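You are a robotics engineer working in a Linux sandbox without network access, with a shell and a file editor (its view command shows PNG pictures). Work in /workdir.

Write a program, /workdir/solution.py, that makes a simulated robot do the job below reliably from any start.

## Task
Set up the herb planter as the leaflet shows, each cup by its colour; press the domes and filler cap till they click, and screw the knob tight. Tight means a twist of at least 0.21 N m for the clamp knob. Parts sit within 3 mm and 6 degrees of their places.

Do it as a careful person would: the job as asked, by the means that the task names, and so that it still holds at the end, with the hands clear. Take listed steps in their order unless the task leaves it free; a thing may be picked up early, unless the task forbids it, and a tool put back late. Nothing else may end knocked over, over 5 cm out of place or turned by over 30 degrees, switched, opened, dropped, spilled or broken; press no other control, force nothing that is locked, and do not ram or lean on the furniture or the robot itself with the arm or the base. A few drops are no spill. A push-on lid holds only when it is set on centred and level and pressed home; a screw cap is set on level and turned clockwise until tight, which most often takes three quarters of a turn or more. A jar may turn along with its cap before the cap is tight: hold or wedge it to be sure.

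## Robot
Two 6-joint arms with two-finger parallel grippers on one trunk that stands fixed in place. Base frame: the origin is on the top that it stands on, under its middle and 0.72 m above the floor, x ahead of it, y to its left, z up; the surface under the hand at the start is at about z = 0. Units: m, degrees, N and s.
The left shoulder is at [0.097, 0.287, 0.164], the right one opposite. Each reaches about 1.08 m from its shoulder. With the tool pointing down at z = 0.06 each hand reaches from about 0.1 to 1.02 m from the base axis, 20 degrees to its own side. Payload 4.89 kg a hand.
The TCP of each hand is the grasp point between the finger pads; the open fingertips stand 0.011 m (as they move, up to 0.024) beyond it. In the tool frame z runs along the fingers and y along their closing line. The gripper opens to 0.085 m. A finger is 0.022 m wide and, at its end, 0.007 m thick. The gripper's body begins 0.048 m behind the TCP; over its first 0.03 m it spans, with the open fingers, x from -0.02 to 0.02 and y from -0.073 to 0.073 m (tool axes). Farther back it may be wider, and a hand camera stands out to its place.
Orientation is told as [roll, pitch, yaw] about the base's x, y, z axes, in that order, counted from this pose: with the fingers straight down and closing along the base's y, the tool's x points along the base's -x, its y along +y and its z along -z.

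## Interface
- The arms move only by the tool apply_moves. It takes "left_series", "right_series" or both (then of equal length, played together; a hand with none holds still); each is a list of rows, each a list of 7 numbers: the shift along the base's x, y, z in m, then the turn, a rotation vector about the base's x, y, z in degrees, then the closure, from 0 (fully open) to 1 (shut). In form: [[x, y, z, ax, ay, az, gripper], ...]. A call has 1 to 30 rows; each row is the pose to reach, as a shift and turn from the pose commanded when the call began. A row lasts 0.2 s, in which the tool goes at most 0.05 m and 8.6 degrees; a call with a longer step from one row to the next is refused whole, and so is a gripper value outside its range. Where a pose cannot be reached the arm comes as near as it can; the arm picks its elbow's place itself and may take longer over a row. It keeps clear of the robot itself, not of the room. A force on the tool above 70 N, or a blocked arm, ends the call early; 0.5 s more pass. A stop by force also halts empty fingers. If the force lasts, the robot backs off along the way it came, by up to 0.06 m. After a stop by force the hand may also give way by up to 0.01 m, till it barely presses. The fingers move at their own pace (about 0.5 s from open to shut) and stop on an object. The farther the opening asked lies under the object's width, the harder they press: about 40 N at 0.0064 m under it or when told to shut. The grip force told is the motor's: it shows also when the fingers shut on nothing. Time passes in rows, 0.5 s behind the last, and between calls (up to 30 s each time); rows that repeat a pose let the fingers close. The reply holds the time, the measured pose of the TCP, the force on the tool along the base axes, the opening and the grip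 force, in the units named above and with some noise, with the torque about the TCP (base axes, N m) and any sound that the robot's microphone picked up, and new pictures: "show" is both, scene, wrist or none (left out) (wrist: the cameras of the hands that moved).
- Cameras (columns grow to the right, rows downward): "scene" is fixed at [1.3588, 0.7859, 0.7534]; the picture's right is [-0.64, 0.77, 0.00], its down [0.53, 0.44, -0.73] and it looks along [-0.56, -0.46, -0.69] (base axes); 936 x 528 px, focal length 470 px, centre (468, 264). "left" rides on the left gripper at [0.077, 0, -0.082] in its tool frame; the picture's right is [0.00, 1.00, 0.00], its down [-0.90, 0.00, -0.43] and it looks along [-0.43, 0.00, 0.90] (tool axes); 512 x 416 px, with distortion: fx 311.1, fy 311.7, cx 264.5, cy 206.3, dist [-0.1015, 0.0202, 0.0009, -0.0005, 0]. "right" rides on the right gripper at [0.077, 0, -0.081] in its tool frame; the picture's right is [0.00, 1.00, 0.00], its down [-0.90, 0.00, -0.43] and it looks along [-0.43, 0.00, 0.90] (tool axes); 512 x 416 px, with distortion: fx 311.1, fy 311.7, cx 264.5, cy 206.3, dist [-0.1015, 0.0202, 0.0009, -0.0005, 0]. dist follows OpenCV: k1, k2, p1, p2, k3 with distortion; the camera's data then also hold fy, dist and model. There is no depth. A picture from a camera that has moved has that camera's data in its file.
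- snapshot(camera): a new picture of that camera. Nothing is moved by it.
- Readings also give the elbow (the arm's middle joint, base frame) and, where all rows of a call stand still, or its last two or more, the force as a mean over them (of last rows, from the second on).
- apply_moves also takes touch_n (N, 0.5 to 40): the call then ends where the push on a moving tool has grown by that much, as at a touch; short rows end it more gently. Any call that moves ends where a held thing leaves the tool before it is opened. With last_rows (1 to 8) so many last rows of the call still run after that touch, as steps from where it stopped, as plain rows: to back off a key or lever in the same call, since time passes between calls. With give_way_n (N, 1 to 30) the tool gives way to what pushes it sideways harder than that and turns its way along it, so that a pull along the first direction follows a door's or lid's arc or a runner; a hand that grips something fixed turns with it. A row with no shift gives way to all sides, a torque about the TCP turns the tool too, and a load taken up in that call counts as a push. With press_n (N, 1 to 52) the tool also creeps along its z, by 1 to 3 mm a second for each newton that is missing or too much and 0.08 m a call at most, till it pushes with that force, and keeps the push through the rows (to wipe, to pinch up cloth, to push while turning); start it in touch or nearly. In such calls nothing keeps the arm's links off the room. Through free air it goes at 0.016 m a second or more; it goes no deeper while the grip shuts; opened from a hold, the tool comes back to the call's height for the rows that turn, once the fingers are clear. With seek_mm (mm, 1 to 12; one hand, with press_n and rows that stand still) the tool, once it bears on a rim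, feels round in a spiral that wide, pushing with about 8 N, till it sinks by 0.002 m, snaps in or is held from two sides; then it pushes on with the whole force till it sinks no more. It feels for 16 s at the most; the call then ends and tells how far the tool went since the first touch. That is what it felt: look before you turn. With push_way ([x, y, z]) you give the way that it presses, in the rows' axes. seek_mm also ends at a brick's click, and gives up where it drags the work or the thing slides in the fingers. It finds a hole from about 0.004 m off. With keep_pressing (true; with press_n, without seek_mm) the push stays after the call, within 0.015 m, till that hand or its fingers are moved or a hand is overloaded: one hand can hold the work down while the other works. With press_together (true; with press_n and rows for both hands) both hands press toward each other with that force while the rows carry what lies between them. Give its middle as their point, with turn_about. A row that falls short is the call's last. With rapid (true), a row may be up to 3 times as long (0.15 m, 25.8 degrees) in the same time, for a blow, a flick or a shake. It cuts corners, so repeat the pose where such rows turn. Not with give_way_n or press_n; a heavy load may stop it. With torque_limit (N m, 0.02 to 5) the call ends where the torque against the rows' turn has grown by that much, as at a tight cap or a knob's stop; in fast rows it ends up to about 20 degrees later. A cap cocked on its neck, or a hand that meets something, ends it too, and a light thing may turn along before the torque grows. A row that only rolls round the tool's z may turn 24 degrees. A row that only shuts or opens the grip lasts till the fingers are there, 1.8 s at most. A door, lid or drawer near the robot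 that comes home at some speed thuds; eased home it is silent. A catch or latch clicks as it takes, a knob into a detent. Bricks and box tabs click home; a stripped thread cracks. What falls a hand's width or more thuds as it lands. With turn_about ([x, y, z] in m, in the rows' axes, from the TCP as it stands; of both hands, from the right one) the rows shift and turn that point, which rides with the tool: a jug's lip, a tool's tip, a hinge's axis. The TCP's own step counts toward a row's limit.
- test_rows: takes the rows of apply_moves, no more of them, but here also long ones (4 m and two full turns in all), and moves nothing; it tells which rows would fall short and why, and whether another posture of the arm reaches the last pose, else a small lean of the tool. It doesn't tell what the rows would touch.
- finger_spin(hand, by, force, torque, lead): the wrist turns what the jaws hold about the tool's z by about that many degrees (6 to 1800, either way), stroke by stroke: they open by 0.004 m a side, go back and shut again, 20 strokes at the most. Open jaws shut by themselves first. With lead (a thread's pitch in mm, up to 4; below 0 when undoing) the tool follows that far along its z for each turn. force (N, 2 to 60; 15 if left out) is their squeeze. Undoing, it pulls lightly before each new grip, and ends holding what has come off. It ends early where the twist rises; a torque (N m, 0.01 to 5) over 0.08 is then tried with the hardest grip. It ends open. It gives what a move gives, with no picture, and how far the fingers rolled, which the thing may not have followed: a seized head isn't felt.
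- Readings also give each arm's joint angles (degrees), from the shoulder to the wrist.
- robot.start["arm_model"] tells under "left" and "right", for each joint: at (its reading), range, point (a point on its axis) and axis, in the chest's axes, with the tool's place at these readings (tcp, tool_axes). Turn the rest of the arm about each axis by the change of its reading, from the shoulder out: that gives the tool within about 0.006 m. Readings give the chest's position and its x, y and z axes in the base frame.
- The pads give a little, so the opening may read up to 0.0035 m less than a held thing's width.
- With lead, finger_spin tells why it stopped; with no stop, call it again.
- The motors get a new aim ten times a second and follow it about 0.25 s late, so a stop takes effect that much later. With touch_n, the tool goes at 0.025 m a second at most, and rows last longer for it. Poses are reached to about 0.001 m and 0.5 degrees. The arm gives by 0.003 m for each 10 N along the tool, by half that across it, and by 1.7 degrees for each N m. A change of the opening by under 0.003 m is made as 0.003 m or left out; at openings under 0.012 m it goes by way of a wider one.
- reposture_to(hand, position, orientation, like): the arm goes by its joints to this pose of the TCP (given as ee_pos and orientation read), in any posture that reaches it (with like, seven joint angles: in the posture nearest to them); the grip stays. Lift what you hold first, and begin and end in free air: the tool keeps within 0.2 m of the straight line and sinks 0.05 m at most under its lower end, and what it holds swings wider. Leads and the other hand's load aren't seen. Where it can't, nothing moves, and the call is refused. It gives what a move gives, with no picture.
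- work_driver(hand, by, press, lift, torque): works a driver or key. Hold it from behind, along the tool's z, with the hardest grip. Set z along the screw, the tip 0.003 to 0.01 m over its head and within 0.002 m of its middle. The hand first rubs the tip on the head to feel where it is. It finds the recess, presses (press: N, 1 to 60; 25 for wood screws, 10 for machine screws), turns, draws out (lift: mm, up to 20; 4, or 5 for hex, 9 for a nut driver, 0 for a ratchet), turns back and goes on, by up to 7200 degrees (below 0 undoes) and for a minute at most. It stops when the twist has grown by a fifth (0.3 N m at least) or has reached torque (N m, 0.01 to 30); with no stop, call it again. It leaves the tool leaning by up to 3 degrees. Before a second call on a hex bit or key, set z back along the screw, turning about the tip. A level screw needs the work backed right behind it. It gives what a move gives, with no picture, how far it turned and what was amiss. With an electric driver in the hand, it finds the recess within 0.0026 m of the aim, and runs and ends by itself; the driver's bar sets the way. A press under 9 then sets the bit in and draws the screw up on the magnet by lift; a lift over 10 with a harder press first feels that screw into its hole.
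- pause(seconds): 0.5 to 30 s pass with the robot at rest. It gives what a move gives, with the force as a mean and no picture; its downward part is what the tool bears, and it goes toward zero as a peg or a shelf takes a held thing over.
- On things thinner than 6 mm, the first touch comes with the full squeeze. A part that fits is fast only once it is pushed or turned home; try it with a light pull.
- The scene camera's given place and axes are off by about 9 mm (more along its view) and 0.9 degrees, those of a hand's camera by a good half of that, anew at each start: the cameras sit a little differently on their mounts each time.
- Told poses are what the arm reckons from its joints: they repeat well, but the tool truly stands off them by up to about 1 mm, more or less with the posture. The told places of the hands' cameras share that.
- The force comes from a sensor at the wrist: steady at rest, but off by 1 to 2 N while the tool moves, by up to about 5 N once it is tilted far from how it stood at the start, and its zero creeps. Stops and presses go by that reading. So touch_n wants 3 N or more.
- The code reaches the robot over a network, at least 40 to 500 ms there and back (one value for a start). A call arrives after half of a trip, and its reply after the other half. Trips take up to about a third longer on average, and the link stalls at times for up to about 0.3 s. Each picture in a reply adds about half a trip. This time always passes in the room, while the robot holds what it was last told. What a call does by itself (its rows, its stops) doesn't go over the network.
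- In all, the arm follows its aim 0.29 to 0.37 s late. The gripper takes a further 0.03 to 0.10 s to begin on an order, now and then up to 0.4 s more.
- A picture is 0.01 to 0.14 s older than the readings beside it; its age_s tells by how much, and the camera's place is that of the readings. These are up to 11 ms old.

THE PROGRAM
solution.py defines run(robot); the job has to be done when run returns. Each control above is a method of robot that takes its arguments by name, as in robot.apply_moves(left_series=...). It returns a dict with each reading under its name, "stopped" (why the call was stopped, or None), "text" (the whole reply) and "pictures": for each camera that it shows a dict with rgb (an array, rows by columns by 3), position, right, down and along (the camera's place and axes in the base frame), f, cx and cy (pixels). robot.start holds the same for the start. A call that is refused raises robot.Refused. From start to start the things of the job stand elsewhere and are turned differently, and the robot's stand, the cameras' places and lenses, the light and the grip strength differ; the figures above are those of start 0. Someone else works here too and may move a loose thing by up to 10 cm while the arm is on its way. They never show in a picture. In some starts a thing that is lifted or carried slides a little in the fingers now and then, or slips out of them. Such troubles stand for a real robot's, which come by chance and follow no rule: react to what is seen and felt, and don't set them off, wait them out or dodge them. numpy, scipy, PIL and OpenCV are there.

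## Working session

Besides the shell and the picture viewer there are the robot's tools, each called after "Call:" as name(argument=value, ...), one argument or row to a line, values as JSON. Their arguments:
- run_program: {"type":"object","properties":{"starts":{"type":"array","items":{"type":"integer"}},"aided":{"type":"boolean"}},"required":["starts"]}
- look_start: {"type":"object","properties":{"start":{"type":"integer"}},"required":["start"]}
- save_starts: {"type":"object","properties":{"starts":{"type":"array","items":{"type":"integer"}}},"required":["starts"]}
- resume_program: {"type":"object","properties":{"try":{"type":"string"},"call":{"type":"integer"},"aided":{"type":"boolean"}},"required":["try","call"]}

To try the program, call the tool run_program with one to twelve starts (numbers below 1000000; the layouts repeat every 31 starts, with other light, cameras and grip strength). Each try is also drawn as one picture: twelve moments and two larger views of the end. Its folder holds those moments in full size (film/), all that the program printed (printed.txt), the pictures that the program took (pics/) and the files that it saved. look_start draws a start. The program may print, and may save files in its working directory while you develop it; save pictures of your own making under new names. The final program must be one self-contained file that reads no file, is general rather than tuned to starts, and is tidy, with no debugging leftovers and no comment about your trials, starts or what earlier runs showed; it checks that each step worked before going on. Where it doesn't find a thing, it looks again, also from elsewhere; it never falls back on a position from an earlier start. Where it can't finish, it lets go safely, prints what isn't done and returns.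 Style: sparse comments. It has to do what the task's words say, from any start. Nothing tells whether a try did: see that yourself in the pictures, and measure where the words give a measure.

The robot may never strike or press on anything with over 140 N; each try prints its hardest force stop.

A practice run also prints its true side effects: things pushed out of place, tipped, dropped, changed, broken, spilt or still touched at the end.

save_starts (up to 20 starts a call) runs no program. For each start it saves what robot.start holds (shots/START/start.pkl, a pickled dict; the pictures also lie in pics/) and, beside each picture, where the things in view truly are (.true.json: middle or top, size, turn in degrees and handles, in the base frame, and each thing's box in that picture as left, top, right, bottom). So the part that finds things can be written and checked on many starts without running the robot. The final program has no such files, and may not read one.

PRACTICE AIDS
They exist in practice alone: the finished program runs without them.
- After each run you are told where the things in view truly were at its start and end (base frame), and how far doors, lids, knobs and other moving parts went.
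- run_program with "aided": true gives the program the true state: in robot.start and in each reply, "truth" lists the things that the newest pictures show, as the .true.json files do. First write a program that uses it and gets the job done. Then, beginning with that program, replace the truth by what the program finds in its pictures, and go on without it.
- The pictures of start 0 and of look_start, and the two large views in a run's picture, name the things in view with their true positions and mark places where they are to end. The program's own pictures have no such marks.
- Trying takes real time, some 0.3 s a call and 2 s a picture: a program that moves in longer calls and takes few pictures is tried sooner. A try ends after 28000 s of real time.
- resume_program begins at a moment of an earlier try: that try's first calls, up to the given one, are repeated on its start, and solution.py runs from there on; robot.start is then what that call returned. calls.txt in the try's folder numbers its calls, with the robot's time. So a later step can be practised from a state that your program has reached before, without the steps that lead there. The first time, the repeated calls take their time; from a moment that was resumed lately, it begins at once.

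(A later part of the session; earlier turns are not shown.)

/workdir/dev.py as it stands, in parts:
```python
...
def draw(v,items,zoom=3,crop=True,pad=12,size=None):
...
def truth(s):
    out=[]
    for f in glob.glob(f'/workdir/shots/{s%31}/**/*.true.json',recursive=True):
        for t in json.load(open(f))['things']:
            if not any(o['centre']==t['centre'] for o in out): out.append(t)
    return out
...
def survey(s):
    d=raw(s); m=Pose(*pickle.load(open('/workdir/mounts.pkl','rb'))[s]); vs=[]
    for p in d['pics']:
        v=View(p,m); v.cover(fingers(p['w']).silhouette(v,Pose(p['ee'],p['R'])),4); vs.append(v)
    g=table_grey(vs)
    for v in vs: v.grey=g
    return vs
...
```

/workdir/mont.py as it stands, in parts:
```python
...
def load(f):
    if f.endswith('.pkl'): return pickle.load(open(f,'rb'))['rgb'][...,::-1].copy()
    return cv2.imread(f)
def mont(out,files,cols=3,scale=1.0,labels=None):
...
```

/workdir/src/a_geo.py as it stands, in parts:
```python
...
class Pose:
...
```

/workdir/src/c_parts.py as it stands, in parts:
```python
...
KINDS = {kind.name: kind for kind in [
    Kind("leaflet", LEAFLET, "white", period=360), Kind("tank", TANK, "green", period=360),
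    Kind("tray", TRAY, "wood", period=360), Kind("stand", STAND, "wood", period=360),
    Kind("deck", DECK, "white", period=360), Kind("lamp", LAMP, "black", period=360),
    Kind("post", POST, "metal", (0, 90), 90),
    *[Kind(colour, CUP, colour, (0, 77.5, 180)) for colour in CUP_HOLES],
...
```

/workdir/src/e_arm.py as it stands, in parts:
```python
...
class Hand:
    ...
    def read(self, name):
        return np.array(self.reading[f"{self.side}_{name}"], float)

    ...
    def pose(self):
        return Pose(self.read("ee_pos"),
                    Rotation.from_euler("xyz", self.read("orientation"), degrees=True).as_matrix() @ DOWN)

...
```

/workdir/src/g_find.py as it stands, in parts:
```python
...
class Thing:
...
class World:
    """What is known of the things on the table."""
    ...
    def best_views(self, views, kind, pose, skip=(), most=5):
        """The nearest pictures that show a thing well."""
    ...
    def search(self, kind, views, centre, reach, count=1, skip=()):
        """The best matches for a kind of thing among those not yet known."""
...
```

```bash
cd /workdir; cat dev.py tfind.py sv.py exp2.py build.sh mont.py
```

```text
import glob,pickle,json,sys,os
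for f in sorted(glob.glob('/workdir/src/*.py')): exec(compile(open(f).read(),f,'exec'))
from mont import mont,load
np.set_printoptions(precision=4,suppress=True,linewidth=160)
def rough_mask(v):
    m=np.ones(v.clear.shape,np.uint8)
    cv2.fillPoly(m,[np.array([[0,416],[0,385],[50,362],[100,295],[135,272],[150,310],[85,416]]),np.array([[512,416],[512,385],[460,345],[405,275],[375,275],[365,310],[430,416]])],0)
    m[:2]=0;m[-2:]=0;m[:,:2]=0;m[:,-2:]=0
    v.clear=m; return v
def V(f,mount=None): return rough_mask(View(pickle.load(open(f,'rb')),mount))
def draw(v,items,zoom=3,crop=True,pad=12,size=None):
    im=v.rgb[...,::-1].astype(np.uint8); uvs=[]
    for shape,pose in items:
        i,o=shape.visible(pose.local(v.pose.p)); uvs.append((v.project(pose(shape.points[i])),o))
    al=np.vstack([u for u,o in uvs]) if uvs else None
    if crop:
        lo=np.clip(al.min(0)-pad,0,np.array(im.shape[1::-1])-20).astype(int); hi=np.clip(al.max(0)+pad,lo+20,im.shape[1::-1]).astype(int)
    else: lo=np.zeros(2,int); hi=np.array(im.shape[1::-1])
    if size: zoom=size/max(hi-lo)
    im=cv2.resize(im[lo[1]:hi[1],lo[0]:hi[0]],None,fx=zoom,fy=zoom,interpolation=cv2.INTER_CUBIC)
    for uv,o in uvs:
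        for p,q in zip((uv-lo+.5)*zoom-.5,o): cv2.circle(im,(int(p[0]*16),int(p[1]*16)),12,(255,255,0) if q else (255,0,255),-1,cv2.LINE_AA,4)
    return im
def ortho(v,pose,z,xr,yr,res=.25):
    xs=np.arange(xr[0],xr[1],res); ys=np.arange(yr[1],yr[0],-res)
    P=np.stack([*np.meshgrid(xs,ys),np.full((len(ys),len(xs)),z)],-1)*MM
    im=sample(v.rgb,v.project(pose(P)))[...,::-1].clip(0,255).astype(np.uint8).copy()
    for x in range(int(np.ceil(xr[0]/10))*10,int(xr[1]),10):
        u=int((x-xr[0])/res); cv2.line(im,(u,0),(u,6),(0,255,255)); 
        if x%20==0: cv2.putText(im,str(x),(u-10,28),0,.4,(0,255,255))
    for y in range(int(np.ceil(yr[0]/10))*10,int(yr[1]),10):
        u=int((yr[1]-y)/res); cv2.line(im,(0,u),(6,u),(0,255,255)); cv2.putText(im,str(y),(8,u+4),0,.4,(0,255,255))
    return im
def fit_dims(groups,make,dims,free,reaches=(6,4,3,2,2,2),step=2.,slack_d=3,verbose=True):
    """groups: [views,pose,slack]"""
    from scipy.optimize import least_squares
    dims=dict(dims); orig=Shape.counts
    for reach in reaches:
        Shape.counts=staticmethod(orig); keep=[]
        def rec(l): keep.append(orig(l)); return keep[0]
        Shape.counts=staticmethod(rec); sh=make(dims); 
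        Shape.counts=staticmethod(lambda l:keep[0])
        ms=[[(v,match_edges(v,sh,g[1],reach)) for v in g[0]] for g in groups]
        n=len(free); cache={}
        def mk(x):
            k=tuple(x[:n])
            if k not in cache: cache[k]=make({**dims,**{f:dims[f]+x[i]*1000 for i,f in enumerate(free)}})
            return cache[k]
        def ps(x,j): return Pose(groups[j][1].p).nudged(x[n+6*j:n+6*j+6])@Pose(R=groups[j][1].R)
        def misses(x):
            s=mk(x); return np.concatenate([edge_misses(v,s,ps(x,j),m) for j,mm in enumerate(ms) for v,m in mm if m])
        w=np.concatenate([m[3] for mm in ms for v,m in mm if m])
        sl=np.r_[np.full(n,slack_d*MM),np.concatenate([np.r_[np.array(g[2][:3])*MM,np.radians(g[2][3:])]+1e-7 for g in groups])]
        x=solve(misses,w,sl,np.zeros(len(sl)),.45*reach); r=misses(x)
        for j,g in enumerate(groups): g[1]=ps(x,j)
        for i,f in enumerate(free): dims[f]+=x[i]*1000
    Shape.counts=staticmethod(orig)
    if verbose:
        print({k:round(float(v),2) for k,v in dims.items()},'med',np.median(np.abs(r[w>0])).round(2),'found',(w>0).mean().round(2))
        for g in groups: print('   ',g[1].p,round(g[1].yaw,2),round(g[1].tilt,2))
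    return dims
STARTS=list(range(32))+[34,42]
def raw(s): return pickle.load(open(glob.glob(f'/workdir/runs/0[01][089]_start{s}/survey.pkl')[0],'rb'))
def truth(s):
    out=[]
    for f in glob.glob(f'/workdir/shots/{s%31}/**/*.true.json',recursive=True):
        for t in json.load(open(f))['things']:
            if not any(o['centre']==t['centre'] for o in out): out.append(t)
    return out
def old_mask(v):
    m=np.ones(v.clear.shape,np.uint8)
    cv2.fillPoly(m,[np.array([[0,416],[0,290],[50,290],[120,235],[165,235],[175,290],[135,385],[380,385],[350,290],[355,235],[400,235],[470,300],[512,300],[512,416]])],0)
    m[:2]=0;m[-2:]=0;m[:,:2]=0;m[:,-2:]=0
    v.clear=m; return v
def survey(s):
    d=raw(s); m=Pose(*pickle.load(open('/workdir/mounts.pkl','rb'))[s]); vs=[]
    for p in d['pics']:
        v=View(p,m); v.cover(fingers(p['w']).silhouette(v,Pose(p['ee'],p['R'])),4); vs.append(v)
    g=table_grey(vs)
    for v in vs: v.grey=g
    return vs
NAMES={'planter tank':('tank',TANK),'water pump':('pump',PUMP),'planter deck':('deck',DECK),'seed pellet':('pellet',PELLET),'level stick':('stick',STICK),'lamp post':('post',POST),'grow lamp':('lamp',LAMP),'clear dome':('dome',DOME),**{c+' pod cup':(c,CUP) for c in CUP_HOLES}}
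def true_pose(t):
    if t['name'] not in NAMES or t['tilt']>2: return None
    R=about_z(t['yaw']); off={'planter tank':-17,'grow lamp':47}.get(t['name'],0)
    return Pose(np.array([*t['centre'][:2],t['foot_top_z'][0]])+R@[0,off*MM,0],R)
exec(open('dev.py').read())
import time
def detect(s,verbose=False):
    vs=survey(s); W=World(); rep=[]
    for n,k in KINDS.items():
        t=time.time()
        f=W.search(k,vs,(.6,.38),.7,k.count); W.things+=f[:k.count]
        rep.append((n,[round(x.score,2) for x in f[:k.count]],[round(x.score,2) for x in f[k.count:k.count+1]],round(time.time()-t,1)))
        if n=='leaflet' and f:
            for v in vs:
                if v.pose.local(f[0].pose(LEAFLET.corners))[:,2].min()>.02: v.cover(LEAFLET.silhouette(v,f[0].pose),0)
    return vs,W,rep
if __name__=='__main__':
  for s in map(int,sys.argv[1:]):
    vs,W,rep=detect(s); print(s,' '.join(f'{n}{a}{b}{t}s'.replace('np.float64','').replace('(','').replace(')','') for n,a,b,t in rep))
    for t in truth(s):
        n=NAMES[t['name']][0]; c=[x for x in W.all(n)]
        if not c: print('  MISSING',n); continue
        x=min(c,key=lambda x:np.linalg.norm(x.middle-t['centre'])); d=(x.middle-t['centre'])*1000
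        dy=wrap(x.pose.yaw-t['yaw'],x.kind.period) if x.kind.period else 0
        if np.abs(d).max()>2.2 or abs(x.pose.tilt-t['tilt'])>4 or abs(dy)>2: print('  ',n,d.round(1),'tilt',round(x.pose.tilt),t['tilt'],'dyaw',round(dy,1),round(x.score,2))
    pickle.dump([(x.name,x.pose.p,x.pose.R,x.score) for x in W.things],open(f'v/world{s}.pkl','wb'))
SURVEY = [(10, 0.58, 0, 0), (33, 0.72, 0, 0), (12, 0.76, 55, 0), (28, 0.82, 150, -25), (8, 0.86, 155, -25),
          (4, 0.70, 160, 15), (-14, 0.76, 105, 0), (-18, 0.58, 150, 20), (-45, 0.62, 120, 0), (-72, 0.45, 60, -10),
          (-52, 0.38, -20, -15), (-26, 0.50, 0, -15), (-12, 0.58, -70, -10), (-2, 0.78, -10, 0)]
def survey_pose(base, bearing, radius, spin, lean):
    R = about_z(bearing + spin) @ turn([0, -lean, 0]) @ DOWN
    return Pose(base * [1, 1, 0] + about_z(bearing) @ [radius, 0, 0.34 if radius < 0.7 else 0.31], R)
def run(robot):
    import pickle,time
    h=Hand(robot,'left'); r=Hand(robot,'right'); t0=time.time()
    h.line(Pose([*h.pose.p[:2],.36],h.pose.R))
    r.follow(between(r.pose,r.pose.shifted(Z*.05))+between(r.pose.shifted(Z*.05),Pose([.35,-.4,.4],DOWN)))
    pics=[]
    for s in SURVEY:
        T=survey_pose(h.arm.base,*s); q0,q1=h.joints,h.arm.inverse(T.p,T.R)[0]
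        a=h.pose; n=int(max(np.linalg.norm(turn_of(T.R@a.R.T))/7,np.linalg.norm(T.p-a.p)/.04))+2
        p,R,_,_=h.arm.forward(np.linspace(q0,q1,n))
        rows=[[*map(float,pp-a.p),*map(float,turn_of(RR@a.R.T)),0.] for pp,RR in zip(p,R)][1:]
        h.call('apply_moves',left_series=rows+rows[-1:],show='wrist')
        pics.append(dict(h.reading['pictures']['left'],ee=h.pose.p,R=h.pose.R,w=h.width,t=h.reading['time_s']))
        if h.reading['stopped']: print(s,h.reading['stopped'])
    pickle.dump(dict(pics=pics,start=robot.start),open('survey.pkl','wb'))

#!/bin/bash
cd /workdir; cat src/*.py "$@" > solution.py
import sys,pickle,numpy as np,cv2
def load(f):
    if f.endswith('.pkl'): return pickle.load(open(f,'rb'))['rgb'][...,::-1].copy()
    return cv2.imread(f)
def mont(out,files,cols=3,scale=1.0,labels=None):
    ims=[load(f) if isinstance(f,str) else f for f in files]
    ims=[cv2.resize(i,None,fx=scale,fy=scale,interpolation=cv2.INTER_CUBIC if scale>1 else cv2.INTER_AREA) for i in ims]
    h=max(i.shape[0] for i in ims); w=max(i.shape[1] for i in ims); rows=(len(ims)+cols-1)//cols
    W=np.zeros((rows*h,cols*w,3),np.uint8)
    for k,i in enumerate(ims):
        i=np.ascontiguousarray(i)
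        lab=labels[k] if labels else (files[k].split('/')[-1][:-4] if isinstance(files[k],str) else str(k))
        cv2.putText(i,lab,(3,13),0,0.45,(0,0,255),1)
        W[k//cols*h:k//cols*h+i.shape[0],k%cols*w:k%cols*w+i.shape[1]]=i
    cv2.imwrite(out,W)
if __name__=='__main__': mont(sys.argv[1],sys.argv[4:],int(sys.argv[2]),float(sys.argv[3]))
```

View /workdir/start0/pics/000_scene.png

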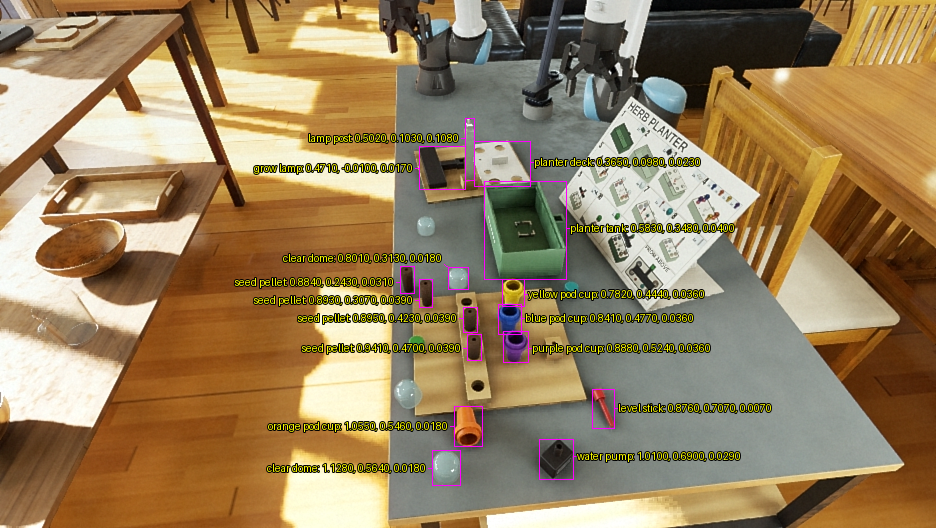

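```bash
cd /workdir; cat expbase.py | head -120; cat exp1.py; ls runs runs/007_start26 | head -150 | tr '\n' ' '
```

```text
import pickle,time
np.set_printoptions(precision=4,suppress=True,linewidth=160)
MOUNT=Pose().nudged(np.array([.00357,-.0039,.0065,*np.radians([.27,.015,-.09])]))
def vertical(p,yaw): return Pose(p,about_z(yaw)@DOWN)
class Ex:
    def __init__(s,robot):
        s.robot=robot; s.h=Hand(robot,'left'); s.n=0
        s.h.closure=0.0
        print('FILE',__import__('os').getcwd(),__import__('os').path.exists('/workdir/dev.py'))
    def say(s,tag):
        r=s.h.reading; extra=[l for l in r['text'].split('\n') if not l.startswith(('left','right','chest','time_s'))]
        print(tag,s.h.pose.p,'F',s.h.read('force'),'M',s.h.read('moment'),'w',s.h.width,s.h.read('gripper_force'),r['stopped'],extra,'t',r['time_s'])
    def snap(s,name):
        p=s.robot.snapshot(camera='left')['pictures']['left']; s.n+=1
        pickle.dump(dict(p,ee=s.h.pose.p,R=s.h.pose.R,w=s.h.width),open(name+'.pkl','wb'))
        v=View(p,MOUNT); m=fingers(s.h.width).silhouette(v,s.h.pose)
        v.clear=(~ndimage.binary_dilation(m,iterations=2)).astype(np.float32); v.clear[[0,-1]]=0; v.clear[:,[0,-1]]=0
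        return v
    def travel(s,goal,z=.2):
        a=s.h.pose; z=max(z,goal.p[2]); up=Pose([*a.p[:2],max(z,a.p[2])],a.R); over=Pose([*goal.p[:2],z],goal.R)
        q0,q1=s.h.arm.inverse(up.p,up.R)[0],s.h.arm.inverse(over.p,over.R)[0]
        n=int(max(np.abs(q1-q0).max()/4,np.linalg.norm(over.p-up.p)/.035))+2
        p,R,_,_=s.h.arm.forward(np.linspace(q0,q1,n))
        s.h.follow(between(a,up)+[Pose(*x) for x in zip(p,R)][1:]+between(over,goal)+[goal]); 
        if s.h.reading['stopped']: s.say('TRAVEL')
    def look(s,name,t,yaw,dist=.2,z=.2):
        R=about_z(yaw)@DOWN; p=np.array(t)-R@(CAMERA.p+CAMERA.axis*dist)
        s.travel(Pose(p,R),z); return s.snap(name)
    def pick(s,name,shape,guess,yaw,w,tipz,slack=[4,4,0,0,0,0],off=(0,0),follow_yaw=None,z=.2,dist=.2,margin=.016):
        s.h.closure=0
        v=s.look(name+'_look',guess(shape.middle),yaw,dist,z)
        P,sc=fit([v],shape,guess,slack); print(name,'fit',P.p,round(P.yaw,2),round(sc,2))
        if follow_yaw is not None: yaw=P.yaw+follow_yaw
        g=vertical(P([*off,tipz+fingertip(w)]),yaw)
        s.h.closure=1-(w+margin)/FULL_OPENING
        s.travel(g.shifted(Z*.05),0); s.h.line(g,.02,rest=1); s.h.settle(g); s.say(name+' at')
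        s.h.open_to(0); s.say(name+' shut'); held=s.h.pose.inv@P; f0=s.h.read('force')
        s.h.shift(Z*.06,rest=3); print(name,'weight',s.h.read('force')-f0,s.h.read('moment'))
        return held
    def inhand(s,name,shape,held):
        v=s.snap(name+'_held'); T=s.h.pose
        P,sc=fit([v],shape,T@held,[2,.7,2,1,3,1],axes=T.R,pivot=T.p+T.R@[0,0,.012],reaches=(6,4,3,2,2)); h2=T.inv@P
        print(name,'inhand shift',(h2.p-held.p)*1000,turn_of(h2.R@held.R.T).round(2),round(sc,2)); return h2
    def over(s,name,shape,held,goal,clear,yaw=None,z=.2,refit=True):
        def tool(held,dz):
            if yaw is None: return goal.shifted(Z*dz)@held.inv
            T=vertical([0,0,0],yaw); R=align(T.R@held.axis,goal.axis)@T.R
            return Pose(goal.p+Z*dz-R@held.p,R)
        s.travel(tool(held,clear+.01),z)
        h2=s.inhand(name,shape,held)
        if refit: held=h2
        s.h.line(tool(held,clear),rest=1); s.h.settle(tool(held,clear),held.p)
        print(name,'aim err',((s.h.pose@held).p-goal.p)*1000)
        return held,tool(held,-.004)
    def down(s,name,held,T,goal,n=5):
        s.h.line(T,.004,touch_n=n); s.say(name+' touch'); print('   left',((s.h.pose@held).p-goal.p)*1000)
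    def release(s,w,margin=.012):
        s.h.open_to(w+margin); s.h.shift(Z*.05); s.say('released')
def run(robot):
    e=Ex(robot); h=e.h; r=Hand(robot,'right')
    r.shift(Z*.08,.04); r.line(vertical([.3,-.4,.4],0))
    e.travel(vertical([.6,.35,.33],0),.36)
    T=Pose([.505,.3198,0],about_z(40.16))
    h.closure=1; e.travel(vertical([.62,.25,.04],0)); h.shift(-Z*.03,.003,touch_n=3); e.say('table shut'); h.shift(Z*.1)
    held=e.pick('pump',PUMP,Pose([.67,.465,.008],about_z(-168)),-78,.044,.019,[4,4,0,0,0,3],follow_yaw=90)
    G=T@at(*PUMP_SEAT)@Pose(R=about_z(180))
    held,low=e.over('pump',PUMP,held,G,.016); e.down('pump',held,low,G); e.release(.044); h.shift(Z*.05); e.snap('pump_done')
    e.travel(vertical([.4,.2,.3],-40),.3)
    held=e.pick('deck',DECK,Pose([.204,.095,.008],about_z(-130.5)),-40,.012,.008,[4,4,0,0,0,3],follow_yaw=90,z=.3,dist=.3)
    G=T@at(0,0,DECK_SEAT)
    held,low=e.over('deck',DECK,held,G,.012,z=.3); e.down('deck',held,low.shifted(-Z*.005),G); e.release(.012)
    h.open_to(.085)
    vs=[e.look('deck_done%d'%k,G.p,y,.27) for k,y in enumerate((130,-50))]
    D,sc=fit(vs,DECK,G,[3,3,3,1,1,2]); print('deck',(T.inv@D).p*1000,turn_of((T.inv@D).R),sc)
    for c,p in [('yellow',[.72,.387,.008]),('blue',[.77,.477,.008])]:
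        held=e.pick(c,CUP,Pose(p),45,.044,.042)
        G=D@at(*CUP_HOLES[c],4-40.3)
        held,low=e.over(c,CUP,held,G,.044,yaw=T.yaw-90); e.down(c,held,low,G); e.release(.044)
    for c,p in [('yellow',[.824,.423,.008]),('blue',[.644,.143,0])]:
        held=e.pick('pel'+c,PELLET,Pose(p),45,.0255,.052)
        G=D@at(*CUP_HOLES[c],4-40.3+3)
        held,low=e.over('pel'+c,PELLET,held,G,.058,yaw=T.yaw-90,z=.24); e.down('pel'+c,held,low,G); e.release(.026); h.open_to(.085)
    vs=[e.look('pel_done%d'%k,G.p+Z*.05,y,.19) for k,y in enumerate((130,-50))]
    for c,p in [('yellow',[.6685,.207,0]),('blue',[.701,.309,0])]:
        held=e.pick('dome'+c,DOME,Pose(p),-45 if c=='blue' else 0,.043,.006,slack=[9,9,0,0,0,0])
        G=D@at(*CUP_HOLES[c],4-40.3+49.5)
        held,low=e.over('dome'+c,DOME,held,G,.022,yaw=T.yaw-90,refit=False); e.down('dome'+c,held,low,G)
        for k in range(6):
            h.line(h.pose,press_n=8+6*k,rest=3); e.say('  press'); print('   left',((h.pose@held).p-G.p)*1000)
            if 'click' in h.reading['text']: break
        e.release(.043); h.open_to(.085); e.snap('dome_done'+c)
runs: 003_start0 004_start0 005_start26 006_start26 007_start26 008_start0 008_start1 008_start10 008_start11 008_start2 008_start3 008_start4 008_start5 008_start6 008_start7 008_start8 008_start9 009_start12 009_start13 009_start14 009_start15 009_start16 009_start17 009_start18 009_start19 009_start20 009_start21 009_start22 009_start23 010_start24 010_start25 010_start26 010_start27 010_start28 010_start29 010_start30 010_start31 010_start34 010_start42  runs/007_start26: blue_held.pkl blue_look.pkl calls.txt deck_done0.pkl deck_done1.pkl deck_held.pkl deck_look.pkl dome_doneblue.pkl dome_doneyellow.pkl domeblue_held.pkl domeblue_look.pkl domeyellow_held.pkl domeyellow_look.pkl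 film film.png pel_done0.pkl pel_done1.pkl pelblue_held.pkl pelblue_look.pkl pelyellow_held.pkl pelyellow_look.pkl pics printed.txt pump_done.pkl pump_held.pkl pump_look.pkl solution.py yellow_held.pkl yellow_look.pkl 
```

```bash
cd /workdir; export OMP_NUM_THREADS=1 OPENBLAS_NUM_THREADS=1; (python tfind.py $(seq 0 16) > v/f1.txt 2>&1 &  python tfind.py $(seq 17 31) 34 42 > v/f2.txt 2>&1; wait); cat v/f1.txt v/f2.txt | sed -e 's/[0-9.]*s / /g' | cut -c1-330
```

```text
0 leaflet[0.22][0.21] tank[0.78][] tray[0.63][0.49] stand[0.66][] deck[0.83][] lamp[0.66][] post[0.41][0.41] blue[0.77][] orange[0.6][0.23] yellow[0.77][] purple[0.78][] stick[0.82][] cap[0.84][0.54] knob[0.74][] pump[0.64][0.54] pellet[0.82, 0.8, 0.78, 0.78][0.62] dome[0.73, 0.68, 0.62, 0.52][0.36]1.8s
   pump [-896.9 -243.1   -7. ] tilt 90 0 dyaw 87.0 0.64
   deck [ 0.3 -0.7  6.1] tilt 0 0 dyaw 179.7 0.83
   purple [-0.  -2.1  4.6] tilt 1 0 dyaw 0 0.78
   pellet [ 0.1 -1.3  4.6] tilt 1 0 dyaw 0 0.78
   yellow [ 0.8 -1.6  4.1] tilt 0 0 dyaw 0 0.77
   pellet [-0.6 -0.8  3.8] tilt 1 0 dyaw 0 0.78
   orange [-0.6 -1.7  5.1] tilt 78 78 dyaw 0 0.6
   pellet [ 0.6 -1.6  3.4] tilt 0 0 dyaw 0 0.8
   blue [ 0.  -1.7  5.1] tilt 1 0 dyaw 0 0.77
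   pellet [ 0.3 -1.5  4.3] tilt 1 0 dyaw 0 0.82
   stick [ 1.6 -1.7  4.6] tilt 82 84 dyaw 0 0.82
   post [ 753.  -107.7  -98. ] tilt 90 0 dyaw -22.8 0.41
   lamp [-1.  -0.8  4.9] tilt 0 0 dyaw -0.3 0.66
   dome [-0.3 -1.4  3.4] tilt 1 0 dyaw 0 0.73
   dome [-1.3 -2.1 -0.4] tilt 180 0 dyaw 0 0.62
1 leaflet[0.38][0.24] tank[0.87][] tray[0.76][0.62] stand[0.76][] deck[0.27][0.23] lamp[0.8][] post[0.46][0.43] blue[0.87][] orange[0.73][0.24] yellow[0.78][] purple[0.84][] stick[0.84][] cap[0.84][] knob[0.75][] pump[0.63][0.5] pellet[0.9, 0.87, 0.85, 0.78][0.56] dome[0.75, 0.74, 0.68, 0.46][0.31]1.7s
   pump [ 0.3  0.3 -3.4] tilt 2 0 dyaw 0.4 0.63
   deck [1075.3  814.6   -9. ] tilt 0 0 dyaw -46.6 0.27
   purple [ 0.8  0.1 -2.5] tilt 0 0 dyaw 0 0.84
   yellow [ 0.4 -0.1 -2.7] tilt 1 0 dyaw 0 0.78
   orange [ 0.6  0.1 -3.1] tilt 1 0 dyaw 0 0.73
   post [-197.6  311.4  -98.7] tilt 90 0 dyaw 2.0 0.46
   dome [-0.6  0.4 -3.9] tilt 1 0 dyaw 0 0.75
   dome [-0.4  0.5 -5.3] tilt 1 0 dyaw 0 0.46
2 leaflet[0.35][0.34] tank[0.79][] tray[0.74][0.57] stand[0.75][] deck[0.44][0.26] lamp[0.77][] post[0.4][0.38] blue[0.78][] orange[0.71][] yellow[0.77][] purple[0.74][] stick[0.81][] cap[0.79][] knob[0.82][] pump[0.57][0.49] pellet[0.78, 0.78, 0.76, 0.74][0.57] dome[0.82, 0.81, 0.73, 0.67][]1.2s
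   deck [ 36.4 359.1  -4.8] tilt 7 5 dyaw 87.6 0.44
   pellet [0.7 0.6 2.6] tilt 1 0 dyaw 0 0.74
   stick [0.5 0.8 2.4] tilt 93 95 dyaw 0 0.81
   post [-81.7 429.7 -98. ] tilt 90 0 dyaw -37.6 0.4
   dome [ 3.   2.2 -0.3] tilt 0 0 dyaw 0 0.67
3 leaflet[0.61][0.19] tank[0.88][] tray[0.83][0.48] stand[0.65][] deck[0.91][] lamp[0.63][] post[0.61][0.45] blue[0.87][] orange[0.85][] yellow[0.7][] purple[0.83][] stick[0.79][] cap[0.87][] knob[0.69][] pump[0.65][0.24] pellet[0.88, 0.85, 0.84, 0.79][0.57] dome[0.68, 0.67, 0.62, 0.61][]1.2s
   post [668.8  66.1 -98. ] tilt 90 0 dyaw -19.9 0.61
4 leaflet[0.72][0.19] tank[0.89][] tray[0.84][0.51] stand[0.65][] deck[0.92][] lamp[0.71][] post[0.29][0.28] blue[0.85][] orange[0.85][] yellow[0.79][] purple[0.86][] stick[0.91][] cap[0.88][0.0] knob[0.86][] pump[0.66][0.55] pellet[0.89, 0.89, 0.88, 0.86][0.58] dome[0.75, 0.74, 0.61, 0.44][0.32]1.7s
   post [-349.9  465.   -98. ] tilt 90 0 dyaw -33.2 0.29
5 leaflet[0.51][0.25] tank[0.79][] tray[0.71][0.44] stand[0.55][0.2] deck[0.84][] lamp[0.5][0.2] post[0.44][0.38] blue[0.82][] orange[0.75][0.31] yellow[0.76][] purple[0.78][] stick[0.64][0.07] cap[0.76][] knob[0.65][] pump[0.67][0.46] pellet[0.81, 0.76, 0.74, 0.74][0.63] dome[0.69, 0.63, 0.54, 0.49][0.22]1.8s
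   deck [-0.8 -0.4  4.7] tilt 1 0 dyaw -0.4 0.84
   purple [-0.6  0.2  4. ] tilt 1 0 dyaw 0 0.78
   yellow [-0.6  0.   2.8] tilt 0 0 dyaw 0 0.76
   blue [-0.2 -0.2  3.1] tilt 0 0 dyaw 0 0.82
   pellet [-1.5 -0.   2.4] tilt 0 0 dyaw 0 0.81
   post [763.7  70.6 -98. ] tilt 90 0 dyaw 32.5 0.44
   lamp [-1.6  0.3  4.1] tilt 10 10 dyaw 0.0 0.5
   dome [-0.4 -1.4 -2.6] tilt 90 20 dyaw 0 0.54
6 leaflet[0.6][0.21] tank[0.89][] tray[0.84][0.39] stand[0.64][] deck[0.91][] lamp[0.73][] post[0.63][0.42] blue[0.85][] orange[0.81][] yellow[0.83][] purple[0.86][] stick[0.89][] cap[0.86][0.0] knob[0.8][] pump[0.45][0.41] pellet[0.89, 0.89, 0.88, 0.87][0.69] dome[0.74, 0.63, 0.61, 0.51][0.32]1.7s
   pump [-615.6  152.4   -7. ] tilt 90 0 dyaw 3.4 0.45
   post [-242.7   80.9 -104.9] tilt 90 0 dyaw -13.6 0.63
   dome [-0.2  0.6 -4.2] tilt 1 0 dyaw 0 0.51
7 leaflet[0.71][0.24] tank[0.88][] tray[0.79][] stand[0.72][] deck[0.83][] lamp[0.79][] post[0.64][0.34] blue[0.84][] orange[0.75][0.2] yellow[0.77][] purple[0.87][] stick[0.86][] cap[0.83][] knob[0.73][] pump[0.69][0.38] pellet[0.81, 0.81, 0.8, 0.8][0.71] dome[0.69, 0.6, 0.58, 0.56][0.39]1.3s
   orange [-0.1 -1.  -2.4] tilt 0 0 dyaw 0 0.75
8 leaflet[0.71][0.21] tank[0.92][] tray[0.83][0.51] stand[0.63][] deck[0.92][] lamp[0.73][] post[0.38][0.3] blue[0.9][] orange[0.88][] yellow[0.84][] purple[0.85][] stick[0.92][] cap[0.93][] knob[0.85][] pump[0.51][0.45] pellet[0.91, 0.91, 0.89, 0.88][] dome[0.76, 0.74, 0.72, 0.64][0.44]1.2s
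   pump [ -9.6   6.8 -13. ] tilt 90 0 dyaw 2.8 0.51
   post [-506.6  521.3  -98. ] tilt 90 0 dyaw 43.8 0.38
9 leaflet[0.47][0.32] tank[0.86][] tray[0.85][0.48] stand[0.67][] deck[0.9][] lamp[0.79][] post[0.47][0.39] blue[0.85][] orange[0.82][] yellow[0.83][] purple[0.8][] stick[0.86][] cap[0.84][] knob[0.88][] pump[0.7][0.27] pellet[0.86, 0.86, 0.86, 0.62][0.52] dome[0.78, 0.68, 0.67, 0.56][0.12]1.2s
   post [773.1 -51.5 -97.5] tilt 90 0 dyaw -7.0 0.47
   dome [ 0.8 -0.2 -8.4] tilt 180 0 dyaw 0 0.56
10 leaflet[0.6][0.2] tank[0.87][] tray[0.79][] stand[0.77][0.27] deck[0.86][] lamp[0.67][] post[0.36][0.36] blue[0.88][] orange[0.87][] yellow[0.79][] purple[0.86][] stick[0.82][] cap[0.87][] knob[0.82][] pump[0.62][0.51] pellet[0.89, 0.89, 0.86, 0.85][0.71] dome[0.68, 0.66, 0.65, 0.39][0.21]2.0s
   post [788.9 -28.2 -98. ] tilt 90 0 dyaw 43.8 0.36
   dome [-2.5  0.9 -0.9] tilt 1 0 dyaw 0 0.39
11 leaflet[0.52][0.18] tank[0.9][] tray[0.79][0.45] stand[0.58][0.09] deck[0.89][] lamp[0.74][] post[0.41][0.39] blue[0.87][] orange[0.64][] yellow[0.74][] purple[0.84][] stick[0.84][] cap[0.91][] knob[0.84][] pump[0.42][0.34] pellet[0.88, 0.88, 0.84, 0.84][0.62] dome[0.67, 0.66, 0.62, 0.54][0.25]1.8s
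   pump [1.3 1.7 0.3] tilt 0 0 dyaw -25.6 0.42
   pellet [1.2 0.5 2.3] tilt 1 0 dyaw 0 0.84
   post [-35.9 499.8 -98. ] tilt 90 0 dyaw 18.9 0.41
   dome [ 1.5  0.7 -1. ] tilt 5 13 dyaw 0 0.66
12 leaflet[0.57][0.15] tank[0.86][] tray[0.82][0.59] stand[0.73][] deck[0.83][] lamp[0.71][] post[0.45][0.42] blue[0.85][] orange[0.8][0.25] yellow[0.81][] purple[0.83][] stick[0.89][] cap[0.75][] knob[0.85][] pump[0.6][0.26] pellet[0.86, 0.84, 0.83, 0.82][] dome[0.59, 0.56, 0.52, 0.47][0.38]1.6s
   post [707.7  26.8 -99.7] tilt 93 0 dyaw 18.9 0.45
13 leaflet[0.5][0.23] tank[0.8][] tray[0.72][0.49] stand[0.59][] deck[0.84][] lamp[0.71][] post[0.4][0.38] blue[0.81][] orange[0.78][] yellow[0.81][] purple[0.81][] stick[0.85][] cap[0.91][] knob[0.68][] pump[0.48][0.46] pellet[0.81, 0.79, 0.79, 0.77][0.61] dome[0.68, 0.65, 0.61, 0.42][0.35]1.7s
   pump [-554.7  357.2    0. ] tilt 0 0 dyaw 20.0 0.48
   deck [ 0.9 -0.3  5.2] tilt 1 0 dyaw -0.4 0.84
   purple [-1.   0.1  3.4] tilt 0 0 dyaw 0 0.81
   pellet [-0.6 -0.2  3.2] tilt 0 0 dyaw 0 0.77
   yellow [-0.8  0.1  2.9] tilt 0 0 dyaw 0 0.81
   pellet [-1.4  1.5  2.7] tilt 1 0 dyaw 0 0.79
   orange [-1.6  0.5  3.8] tilt 1 0 dyaw 0 0.78
   pellet [-0.2  0.5  2.7] tilt 1 0 dyaw 0 0.79
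   stick [-0.2  0.   3.7] tilt 83 84 dyaw 0 0.85
   post [721.2  81.2 -95.9] tilt 87 0 dyaw 1.6 0.4
   lamp [-0.9  0.8  4.3] tilt 0 0 dyaw -0.1 0.71
14 leaflet[0.57][0.31] tank[0.87][] tray[0.83][0.55] stand[0.7][] deck[0.87][] lamp[0.8][] post[0.44][0.36] blue[0.88][] orange[0.87][] yellow[0.72][] purple[0.89][] stick[0.83][] cap[0.94][] knob[0.82][] pump[0.37][0.36] pellet[0.89, 0.88, 0.85, 0.85][0.64] dome[0.83, 0.78, 0.75, 0.73][]1.3s
   pump [ -8.4  11.1 -13. ] tilt 90 0 dyaw -2.6 0.37
   post [ 15.3 532.3 -98. ] tilt 90 0 dyaw 35.9 0.44
15 leaflet[0.73][] tank[0.83][] tray[0.79][] stand[0.53][0.32] deck[0.88][] lamp[0.73][] post[0.39][0.39] blue[0.85][] orange[0.73][0.32] yellow[0.76][] purple[0.84][] stick[0.82][] cap[0.82][] knob[0.77][] pump[0.56][0.38] pellet[0.82, 0.82, 0.79, 0.61][0.53] dome[0.66, 0.59, 0.54, 0.5][0.24]2.0s
   pellet [179.  141.4   7.4] tilt 0 0 dyaw 0 0.79
   post [-164.1   85.  -105.4] tilt 90 0 dyaw 4.2 0.39
16 leaflet[0.64][0.23] tank[0.87][] tray[0.79][0.59] stand[0.74][0.15] deck[0.82][] lamp[0.76][] post[0.5][0.48] blue[0.84][] orange[0.83][] yellow[0.83][] purple[0.82][] stick[0.77][] cap[0.86][] knob[0.72][] pump[0.36][0.34] pellet[0.87, 0.85, 0.84, 0.83][0.54] dome[0.8, 0.78, 0.67, 0.45][0.45]1.8s
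   pump [ 12.    4.1 -17. ] tilt 90 12 dyaw 3.7 0.36
   deck [-0.4 -1.   3.6] tilt 1 0 dyaw -0.2 0.82
   pellet [-0.7  0.5  2.5] tilt 1 0 dyaw 0 0.84
   orange [-0.  -0.7  3. ] tilt 1 0 dyaw 0 0.83
   post [769.3   2.6 -98. ] tilt 90 0 dyaw 27.7 0.5
   dome [ 0.5  0.1 -8.3] tilt 180 0 dyaw 0 0.67
17 leaflet[0.64][] tank[0.85][] tray[0.84][0.5] stand[0.64][] deck[0.9][] lamp[0.71][] post[0.4][0.3] blue[0.89][] orange[0.72][] yellow[0.32][0.24] purple[0.87][] stick[0.86][] cap[0.92][] knob[0.91][] pump[0.67][0.3] pellet[0.89, 0.88, 0.87, 0.85][0.7] dome[0.59, 0.58, 0.58, 0.49][0.29]1.6s
   yellow [ 5.2  3.8 -0.8] tilt 180 44 dyaw 0 0.32
   post [728.4  81.6 -97.8] tilt 90 0 dyaw -20.5 0.4
18 leaflet[0.74][0.2] tank[0.91][] tray[0.87][0.49] stand[0.62][0.39] deck[0.91][] lamp[0.73][] post[0.69][0.4] blue[0.88][] orange[0.83][] yellow[0.85][] purple[0.86][] stick[0.9][] cap[0.89][] knob[0.84][] pump[0.46][0.35] pellet[0.89, 0.89, 0.88, 0.84][0.67] dome[0.85, 0.64, 0.56, 0.54][0.4]1.6s
   pump [ -9.4   9.4 -12.9] tilt 90 0 dyaw 5.5 0.46
   post [ -1.2 490.9 -91.9] tilt 90 0 dyaw 8.8 0.69
19 leaflet[0.74][0.2] tank[0.85][] tray[0.85][0.58] stand[0.72][] deck[0.84][] lamp[0.41][0.27] post[0.68][0.45] blue[0.82][] orange[0.79][] yellow[0.75][] purple[0.8][] stick[0.82][] cap[0.87][] knob[0.78][] pump[0.43][0.34] pellet[0.85, 0.81, 0.73, 0.71][0.69] dome[0.71, 0.7, 0.67, 0.55][]1.1s
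   pump [ 1.3 -1.2 -2.7] tilt 7 11 dyaw -35.1 0.43
   post [-10.3 446.6  -7.9] tilt 4 0 dyaw -25.7 0.68
20 leaflet[0.71][0.23] tank[0.85][] tray[0.75][] stand[0.66][0.22] deck[0.9][] lamp[0.8][] post[0.39][0.3] blue[0.87][] orange[0.77][] yellow[0.76][] purple[0.86][] stick[0.75][] cap[0.81][0.0] knob[0.75][] pump[0.51][0.38] pellet[0.89, 0.87, 0.83, 0.71][0.5] dome[0.75, 0.65, 0.65, 0.61][0.39]1.2s
   pump [ 0.5 -0.7 -4.9] tilt 0 15 dyaw 4.9 0.51
   post [ 64.  424.8  -9.7] tilt 3 0 dyaw 44.8 0.39
   dome [ 0.  -0.  -3.3] tilt 2 0 dyaw 0 0.75
21 leaflet[0.27][0.24] tank[0.86][] tray[0.8][0.58] stand[0.75][0.1] deck[0.85][] lamp[0.81][] post[0.52][0.52] blue[0.87][] orange[0.85][] yellow[0.83][] purple[0.88][] stick[0.86][] cap[0.9][] knob[0.86][] pump[0.39][0.37] pellet[0.88, 0.88, 0.88, 0.85][0.69] dome[0.65, 0.59, 0.59, 0.57][]1.1s
   pump [  6.8  11.2 -13.1] tilt 90 0 dyaw 2.2 0.39
   post [-99.9 359.9 -95.7] tilt 89 0 dyaw -11.7 0.52
22 leaflet[0.75][0.17] tank[0.9][] tray[0.82][] stand[0.52][0.3] deck[0.9][] lamp[0.77][] post[0.5][0.36] blue[0.87][] orange[0.84][] yellow[0.83][] purple[0.86][] stick[0.9][] cap[0.89][] knob[0.78][] pump[0.69][0.32] pellet[0.88, 0.88, 0.84, 0.77][0.63] dome[0.79, 0.66, 0.59, 0.5][0.32]1.5s
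   post [715.   24.1 -98. ] tilt 90 0 dyaw -26.5 0.5
   dome [ 2.4 -2.8 -4.6] tilt 90 0 dyaw 0 0.5
23 leaflet[0.67][0.23] tank[0.79][] tray[0.77][0.48] stand[0.62][] deck[0.79][] lamp[0.41][0.23] post[0.41][0.33] blue[0.85][] orange[0.72][] yellow[0.78][] purple[0.83][] stick[0.86][] cap[0.86][] knob[0.86][] pump[0.49][0.3] pellet[0.85, 0.84, 0.83, 0.81][0.68] dome[0.71, 0.66, 0.57, 0.56][0.34]1.3s
   pump [-0.2  0.3 -0.1] tilt 0 0 dyaw 3.4 0.49
   post [806.8 -26.1 -97.9] tilt 90 0 dyaw 29.2 0.41
   lamp [ 64.9 -45.2  -2.2] tilt 1 0 dyaw 179.6 0.41
   dome [ 0.1  0.1 -3.3] tilt 1 0 dyaw 0 0.71
   dome [ 0.9  0.7 -3.5] tilt 2 0 dyaw 0 0.66
24 leaflet[0.72][0.21] tank[0.91][] tray[0.82][0.42] stand[0.49][0.23] deck[0.84][] lamp[0.82][] post[0.36][0.26] blue[0.86][] orange[0.83][] yellow[0.81][] purple[0.87][] stick[0.89][] cap[0.84][] knob[0.86][] pump[0.6][0.48] pellet[0.87, 0.86, 0.86, 0.85][0.68] dome[0.82, 0.73, 0.61, 0.53][0.49]1.4s
   post [-193.8   -9.6  -88.3] tilt 90 0 dyaw 44.4 0.36
   lamp [-2.6  1.4 -0.9] tilt 0 0 dyaw -0.3 0.82
   dome [ 0.6 -0.3 -4.3] tilt 0 12 dyaw 0 0.73
25 leaflet[0.68][0.11] tank[0.85][] tray[0.79][0.47] stand[0.6][] deck[0.83][] lamp[0.74][] post[0.65][0.61] blue[0.88][] orange[0.85][] yellow[0.86][] purple[0.87][] stick[0.88][] cap[0.91][] knob[0.83][] pump[0.6][0.29] pellet[0.88, 0.87, 0.85, 0.85][0.67] dome[0.68, 0.64, 0.63, 0.59][0.45]1.2s
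   post [ 46.6 442.2 -91. ] tilt 90 0 dyaw 7.6 0.65
26 leaflet[0.74][] tank[0.89][] tray[0.83][0.39] stand[0.67][] deck[0.88][] lamp[0.78][] post[0.37][0.34] blue[0.88][] orange[0.87][] yellow[0.81][] purple[0.87][] stick[0.85][] cap[0.89][] knob[0.9][] pump[0.73][0.33] pellet[0.87, 0.86, 0.85, 0.82][] dome[0.86, 0.76, 0.6, 0.53][0.25]1.8s
   post [826.3 -37.4 -98. ] tilt 90 0 dyaw 8.4 0.37
27 leaflet[0.74][0.15] tank[0.84][] tray[0.81][0.26] stand[0.32][0.31] deck[0.85][] lamp[0.73][] post[0.49][0.38] blue[0.82][] orange[0.71][] yellow[0.82][] purple[0.78][] stick[0.86][] cap[0.69][] knob[0.8][] pump[0.6][0.18] pellet[0.82, 0.82, 0.81, 0.8][0.61] dome[0.81, 0.76, 0.68, 0.46][0.3]1.7s
   dome [ 0.6 -0.5 -4.3] tilt 0 12 dyaw 0 0.76
28 leaflet[0.67][0.13] tank[0.82][] tray[0.75][0.44] stand[0.55][] deck[0.84][] lamp[0.61][] post[0.48][0.4] blue[0.8][] orange[0.71][] yellow[0.83][] purple[0.77][] stick[0.79][] cap[0.81][] knob[0.83][] pump[0.42][0.37] pellet[0.81, 0.81, 0.74, 0.71][0.69] dome[0.7, 0.66, 0.65, 0.54][0.32]1.8s
   pump [-1.9  1.   1.6] tilt 2 0 dyaw 15.6 0.42
   deck [ 0.2 -0.4  4.4] tilt 3 3 dyaw 0.2 0.84
   pellet [-1.8  0.2  3.4] tilt 1 0 dyaw 0 0.74
   pellet [  -3.6 -279.6    8.9] tilt 0 0 dyaw 0 0.81
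   stick [-0.1  0.1  3.5] tilt 83 84 dyaw 0 0.79
   post [-28.  516.8 -90.2] tilt 89 0 dyaw 7.2 0.48
   lamp [-0.3  0.9  3.3] tilt 0 0 dyaw -0.0 0.61
   dome [-0.5  0.8 -0. ] tilt 3 15 dyaw 0 0.65
29 leaflet[0.76][0.25] tank[0.87][] tray[0.81][0.48] stand[0.63][] deck[0.88][] lamp[0.74][] post[0.64][0.39] blue[0.86][] orange[0.85][] yellow[0.81][] purple[0.85][] stick[0.85][] cap[0.88][] knob[0.82][] pump[0.32][0.32] pellet[0.9, 0.89, 0.84, 0.83][0.67] dome[0.7, 0.65, 0.64, 0.56][]1.1s
   pump [  3.5  -0.4 -13. ] tilt 90 0 dyaw 36.8 0.32
   post [ 26.6 514.4 -94.5] tilt 91 0 dyaw -6.0 0.64
30 leaflet[0.63][0.24] tank[0.78][] tray[0.79][0.48] stand[0.6][] deck[0.81][] lamp[0.77][] post[0.44][0.25] blue[0.85][] orange[0.59][0.28] yellow[0.76][] purple[0.86][] stick[0.88][] cap[0.9][] knob[0.88][] pump[0.71][0.37] pellet[0.86, 0.85, 0.79, 0.77][0.71] dome[0.79, 0.71, 0.68, 0.58][]1.2s
   deck [-0.5 -0.8  2.6] tilt 0 0 dyaw -0.3 0.81
   post [ 14.3 563.  -98. ] tilt 90 0 dyaw 6.9 0.44
31 leaflet[0.75][] tank[0.82][] tray[0.81][] stand[0.7][] deck[0.87][] lamp[0.64][] post[0.67][0.34] blue[0.81][] orange[0.66][] yellow[0.8][] purple[0.78][] stick[0.88][] cap[0.87][] knob[0.81][] pump[0.59][0.26] pellet[0.8, 0.77, 0.75, 0.74][0.72] dome[0.52, 0.51, 0.49, 0.4][0.3]2.0s
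   post [ 55.4 490.  -92.7] tilt 90 0 dyaw 3.4 0.67
34 leaflet[0.69][0.15] tank[0.9][] tray[0.84][0.35] stand[0.61][] deck[0.91][] lamp[0.76][] post[0.46][0.4] blue[0.87][] orange[0.81][] yellow[0.68][] purple[0.86][] stick[0.83][] cap[0.87][] knob[0.8][] pump[0.7][0.32] pellet[0.89, 0.88, 0.85, 0.83][0.73] dome[0.78, 0.66, 0.65, 0.57][]1.1s
   post [592.4   9.1 -94.2] tilt 89 0 dyaw 33.4 0.46
42 leaflet[0.65][0.12] tank[0.9][] tray[0.86][] stand[0.56][0.42] deck[0.89][] lamp[0.78][] post[0.47][0.41] blue[0.87][] orange[0.76][] yellow[0.84][] purple[0.86][] stick[0.88][] cap[0.86][] knob[0.9][] pump[0.7][0.3] pellet[0.87, 0.84, 0.83, 0.82][0.72] dome[0.61, 0.57, 0.56, 0.51][0.31]1.9s
   pump [ 1.   1.3 -2.4] tilt 1 0 dyaw -0.1 0.7
   post [711.   29.8 -98. ] tilt 90 0 dyaw 33.8 0.47
   dome [ 2.6  2.2 -4.4] tilt 0 13 dyaw 0 0.57
```

```bash
cd /workdir; cat > t3.py <<'E'
exec(open('dev.py').read())
def world(s,skip=()):
    W=World(); W.things=[Thing(KINDS[n],Pose(p,R),sc) for n,p,R,sc in pickle.load(open(f'v/world{s}.pkl','rb')) if n not in skip]; return W
def tiles(W,vs,t,n=3,size=200):
    out=[]
    for v in W.best_views(vs,t.kind,t.pose,[t])[:n]: out.append(draw(v,[(t.shape,t.pose)],size=size,pad=25))
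    return out+[np.zeros((size,size,3),np.uint8)]*(n-len(out))
if __name__=='__main__':
  ims=[];lab=[]
  for s,name,k in [(15,'pellet',4),(28,'pellet',4),(14,'pump',0),(21,'pump',0),(29,'pump',0),(16,'pump',0),(17,'yellow',0),(23,'lamp',0)]:
    vs=survey(s); W=world(s,[name,'post']+(['pellet','dome'] if name!='pellet' else ['dome']))
    f=W.search(KINDS[name],vs,(.6,.38),.7,KINDS[name].count)
    if name=='pellet':
        tr=[np.array(t['centre']) for t in truth(s) if 'pellet' in t['name']]
        t=[x for x in f if min(np.linalg.norm(x.middle-c) for c in tr)>.02][0]
    else: t=f[0]
    ims+=tiles(W,vs,t); lab+=[f'{s} {name} {t.score:.2f} t{t.pose.tilt:.0f}','','']
  mont('v/m.png',ims,6,1,lab)
E
rm -f v/m.png; python t3.py
```

```text
(no output)
```

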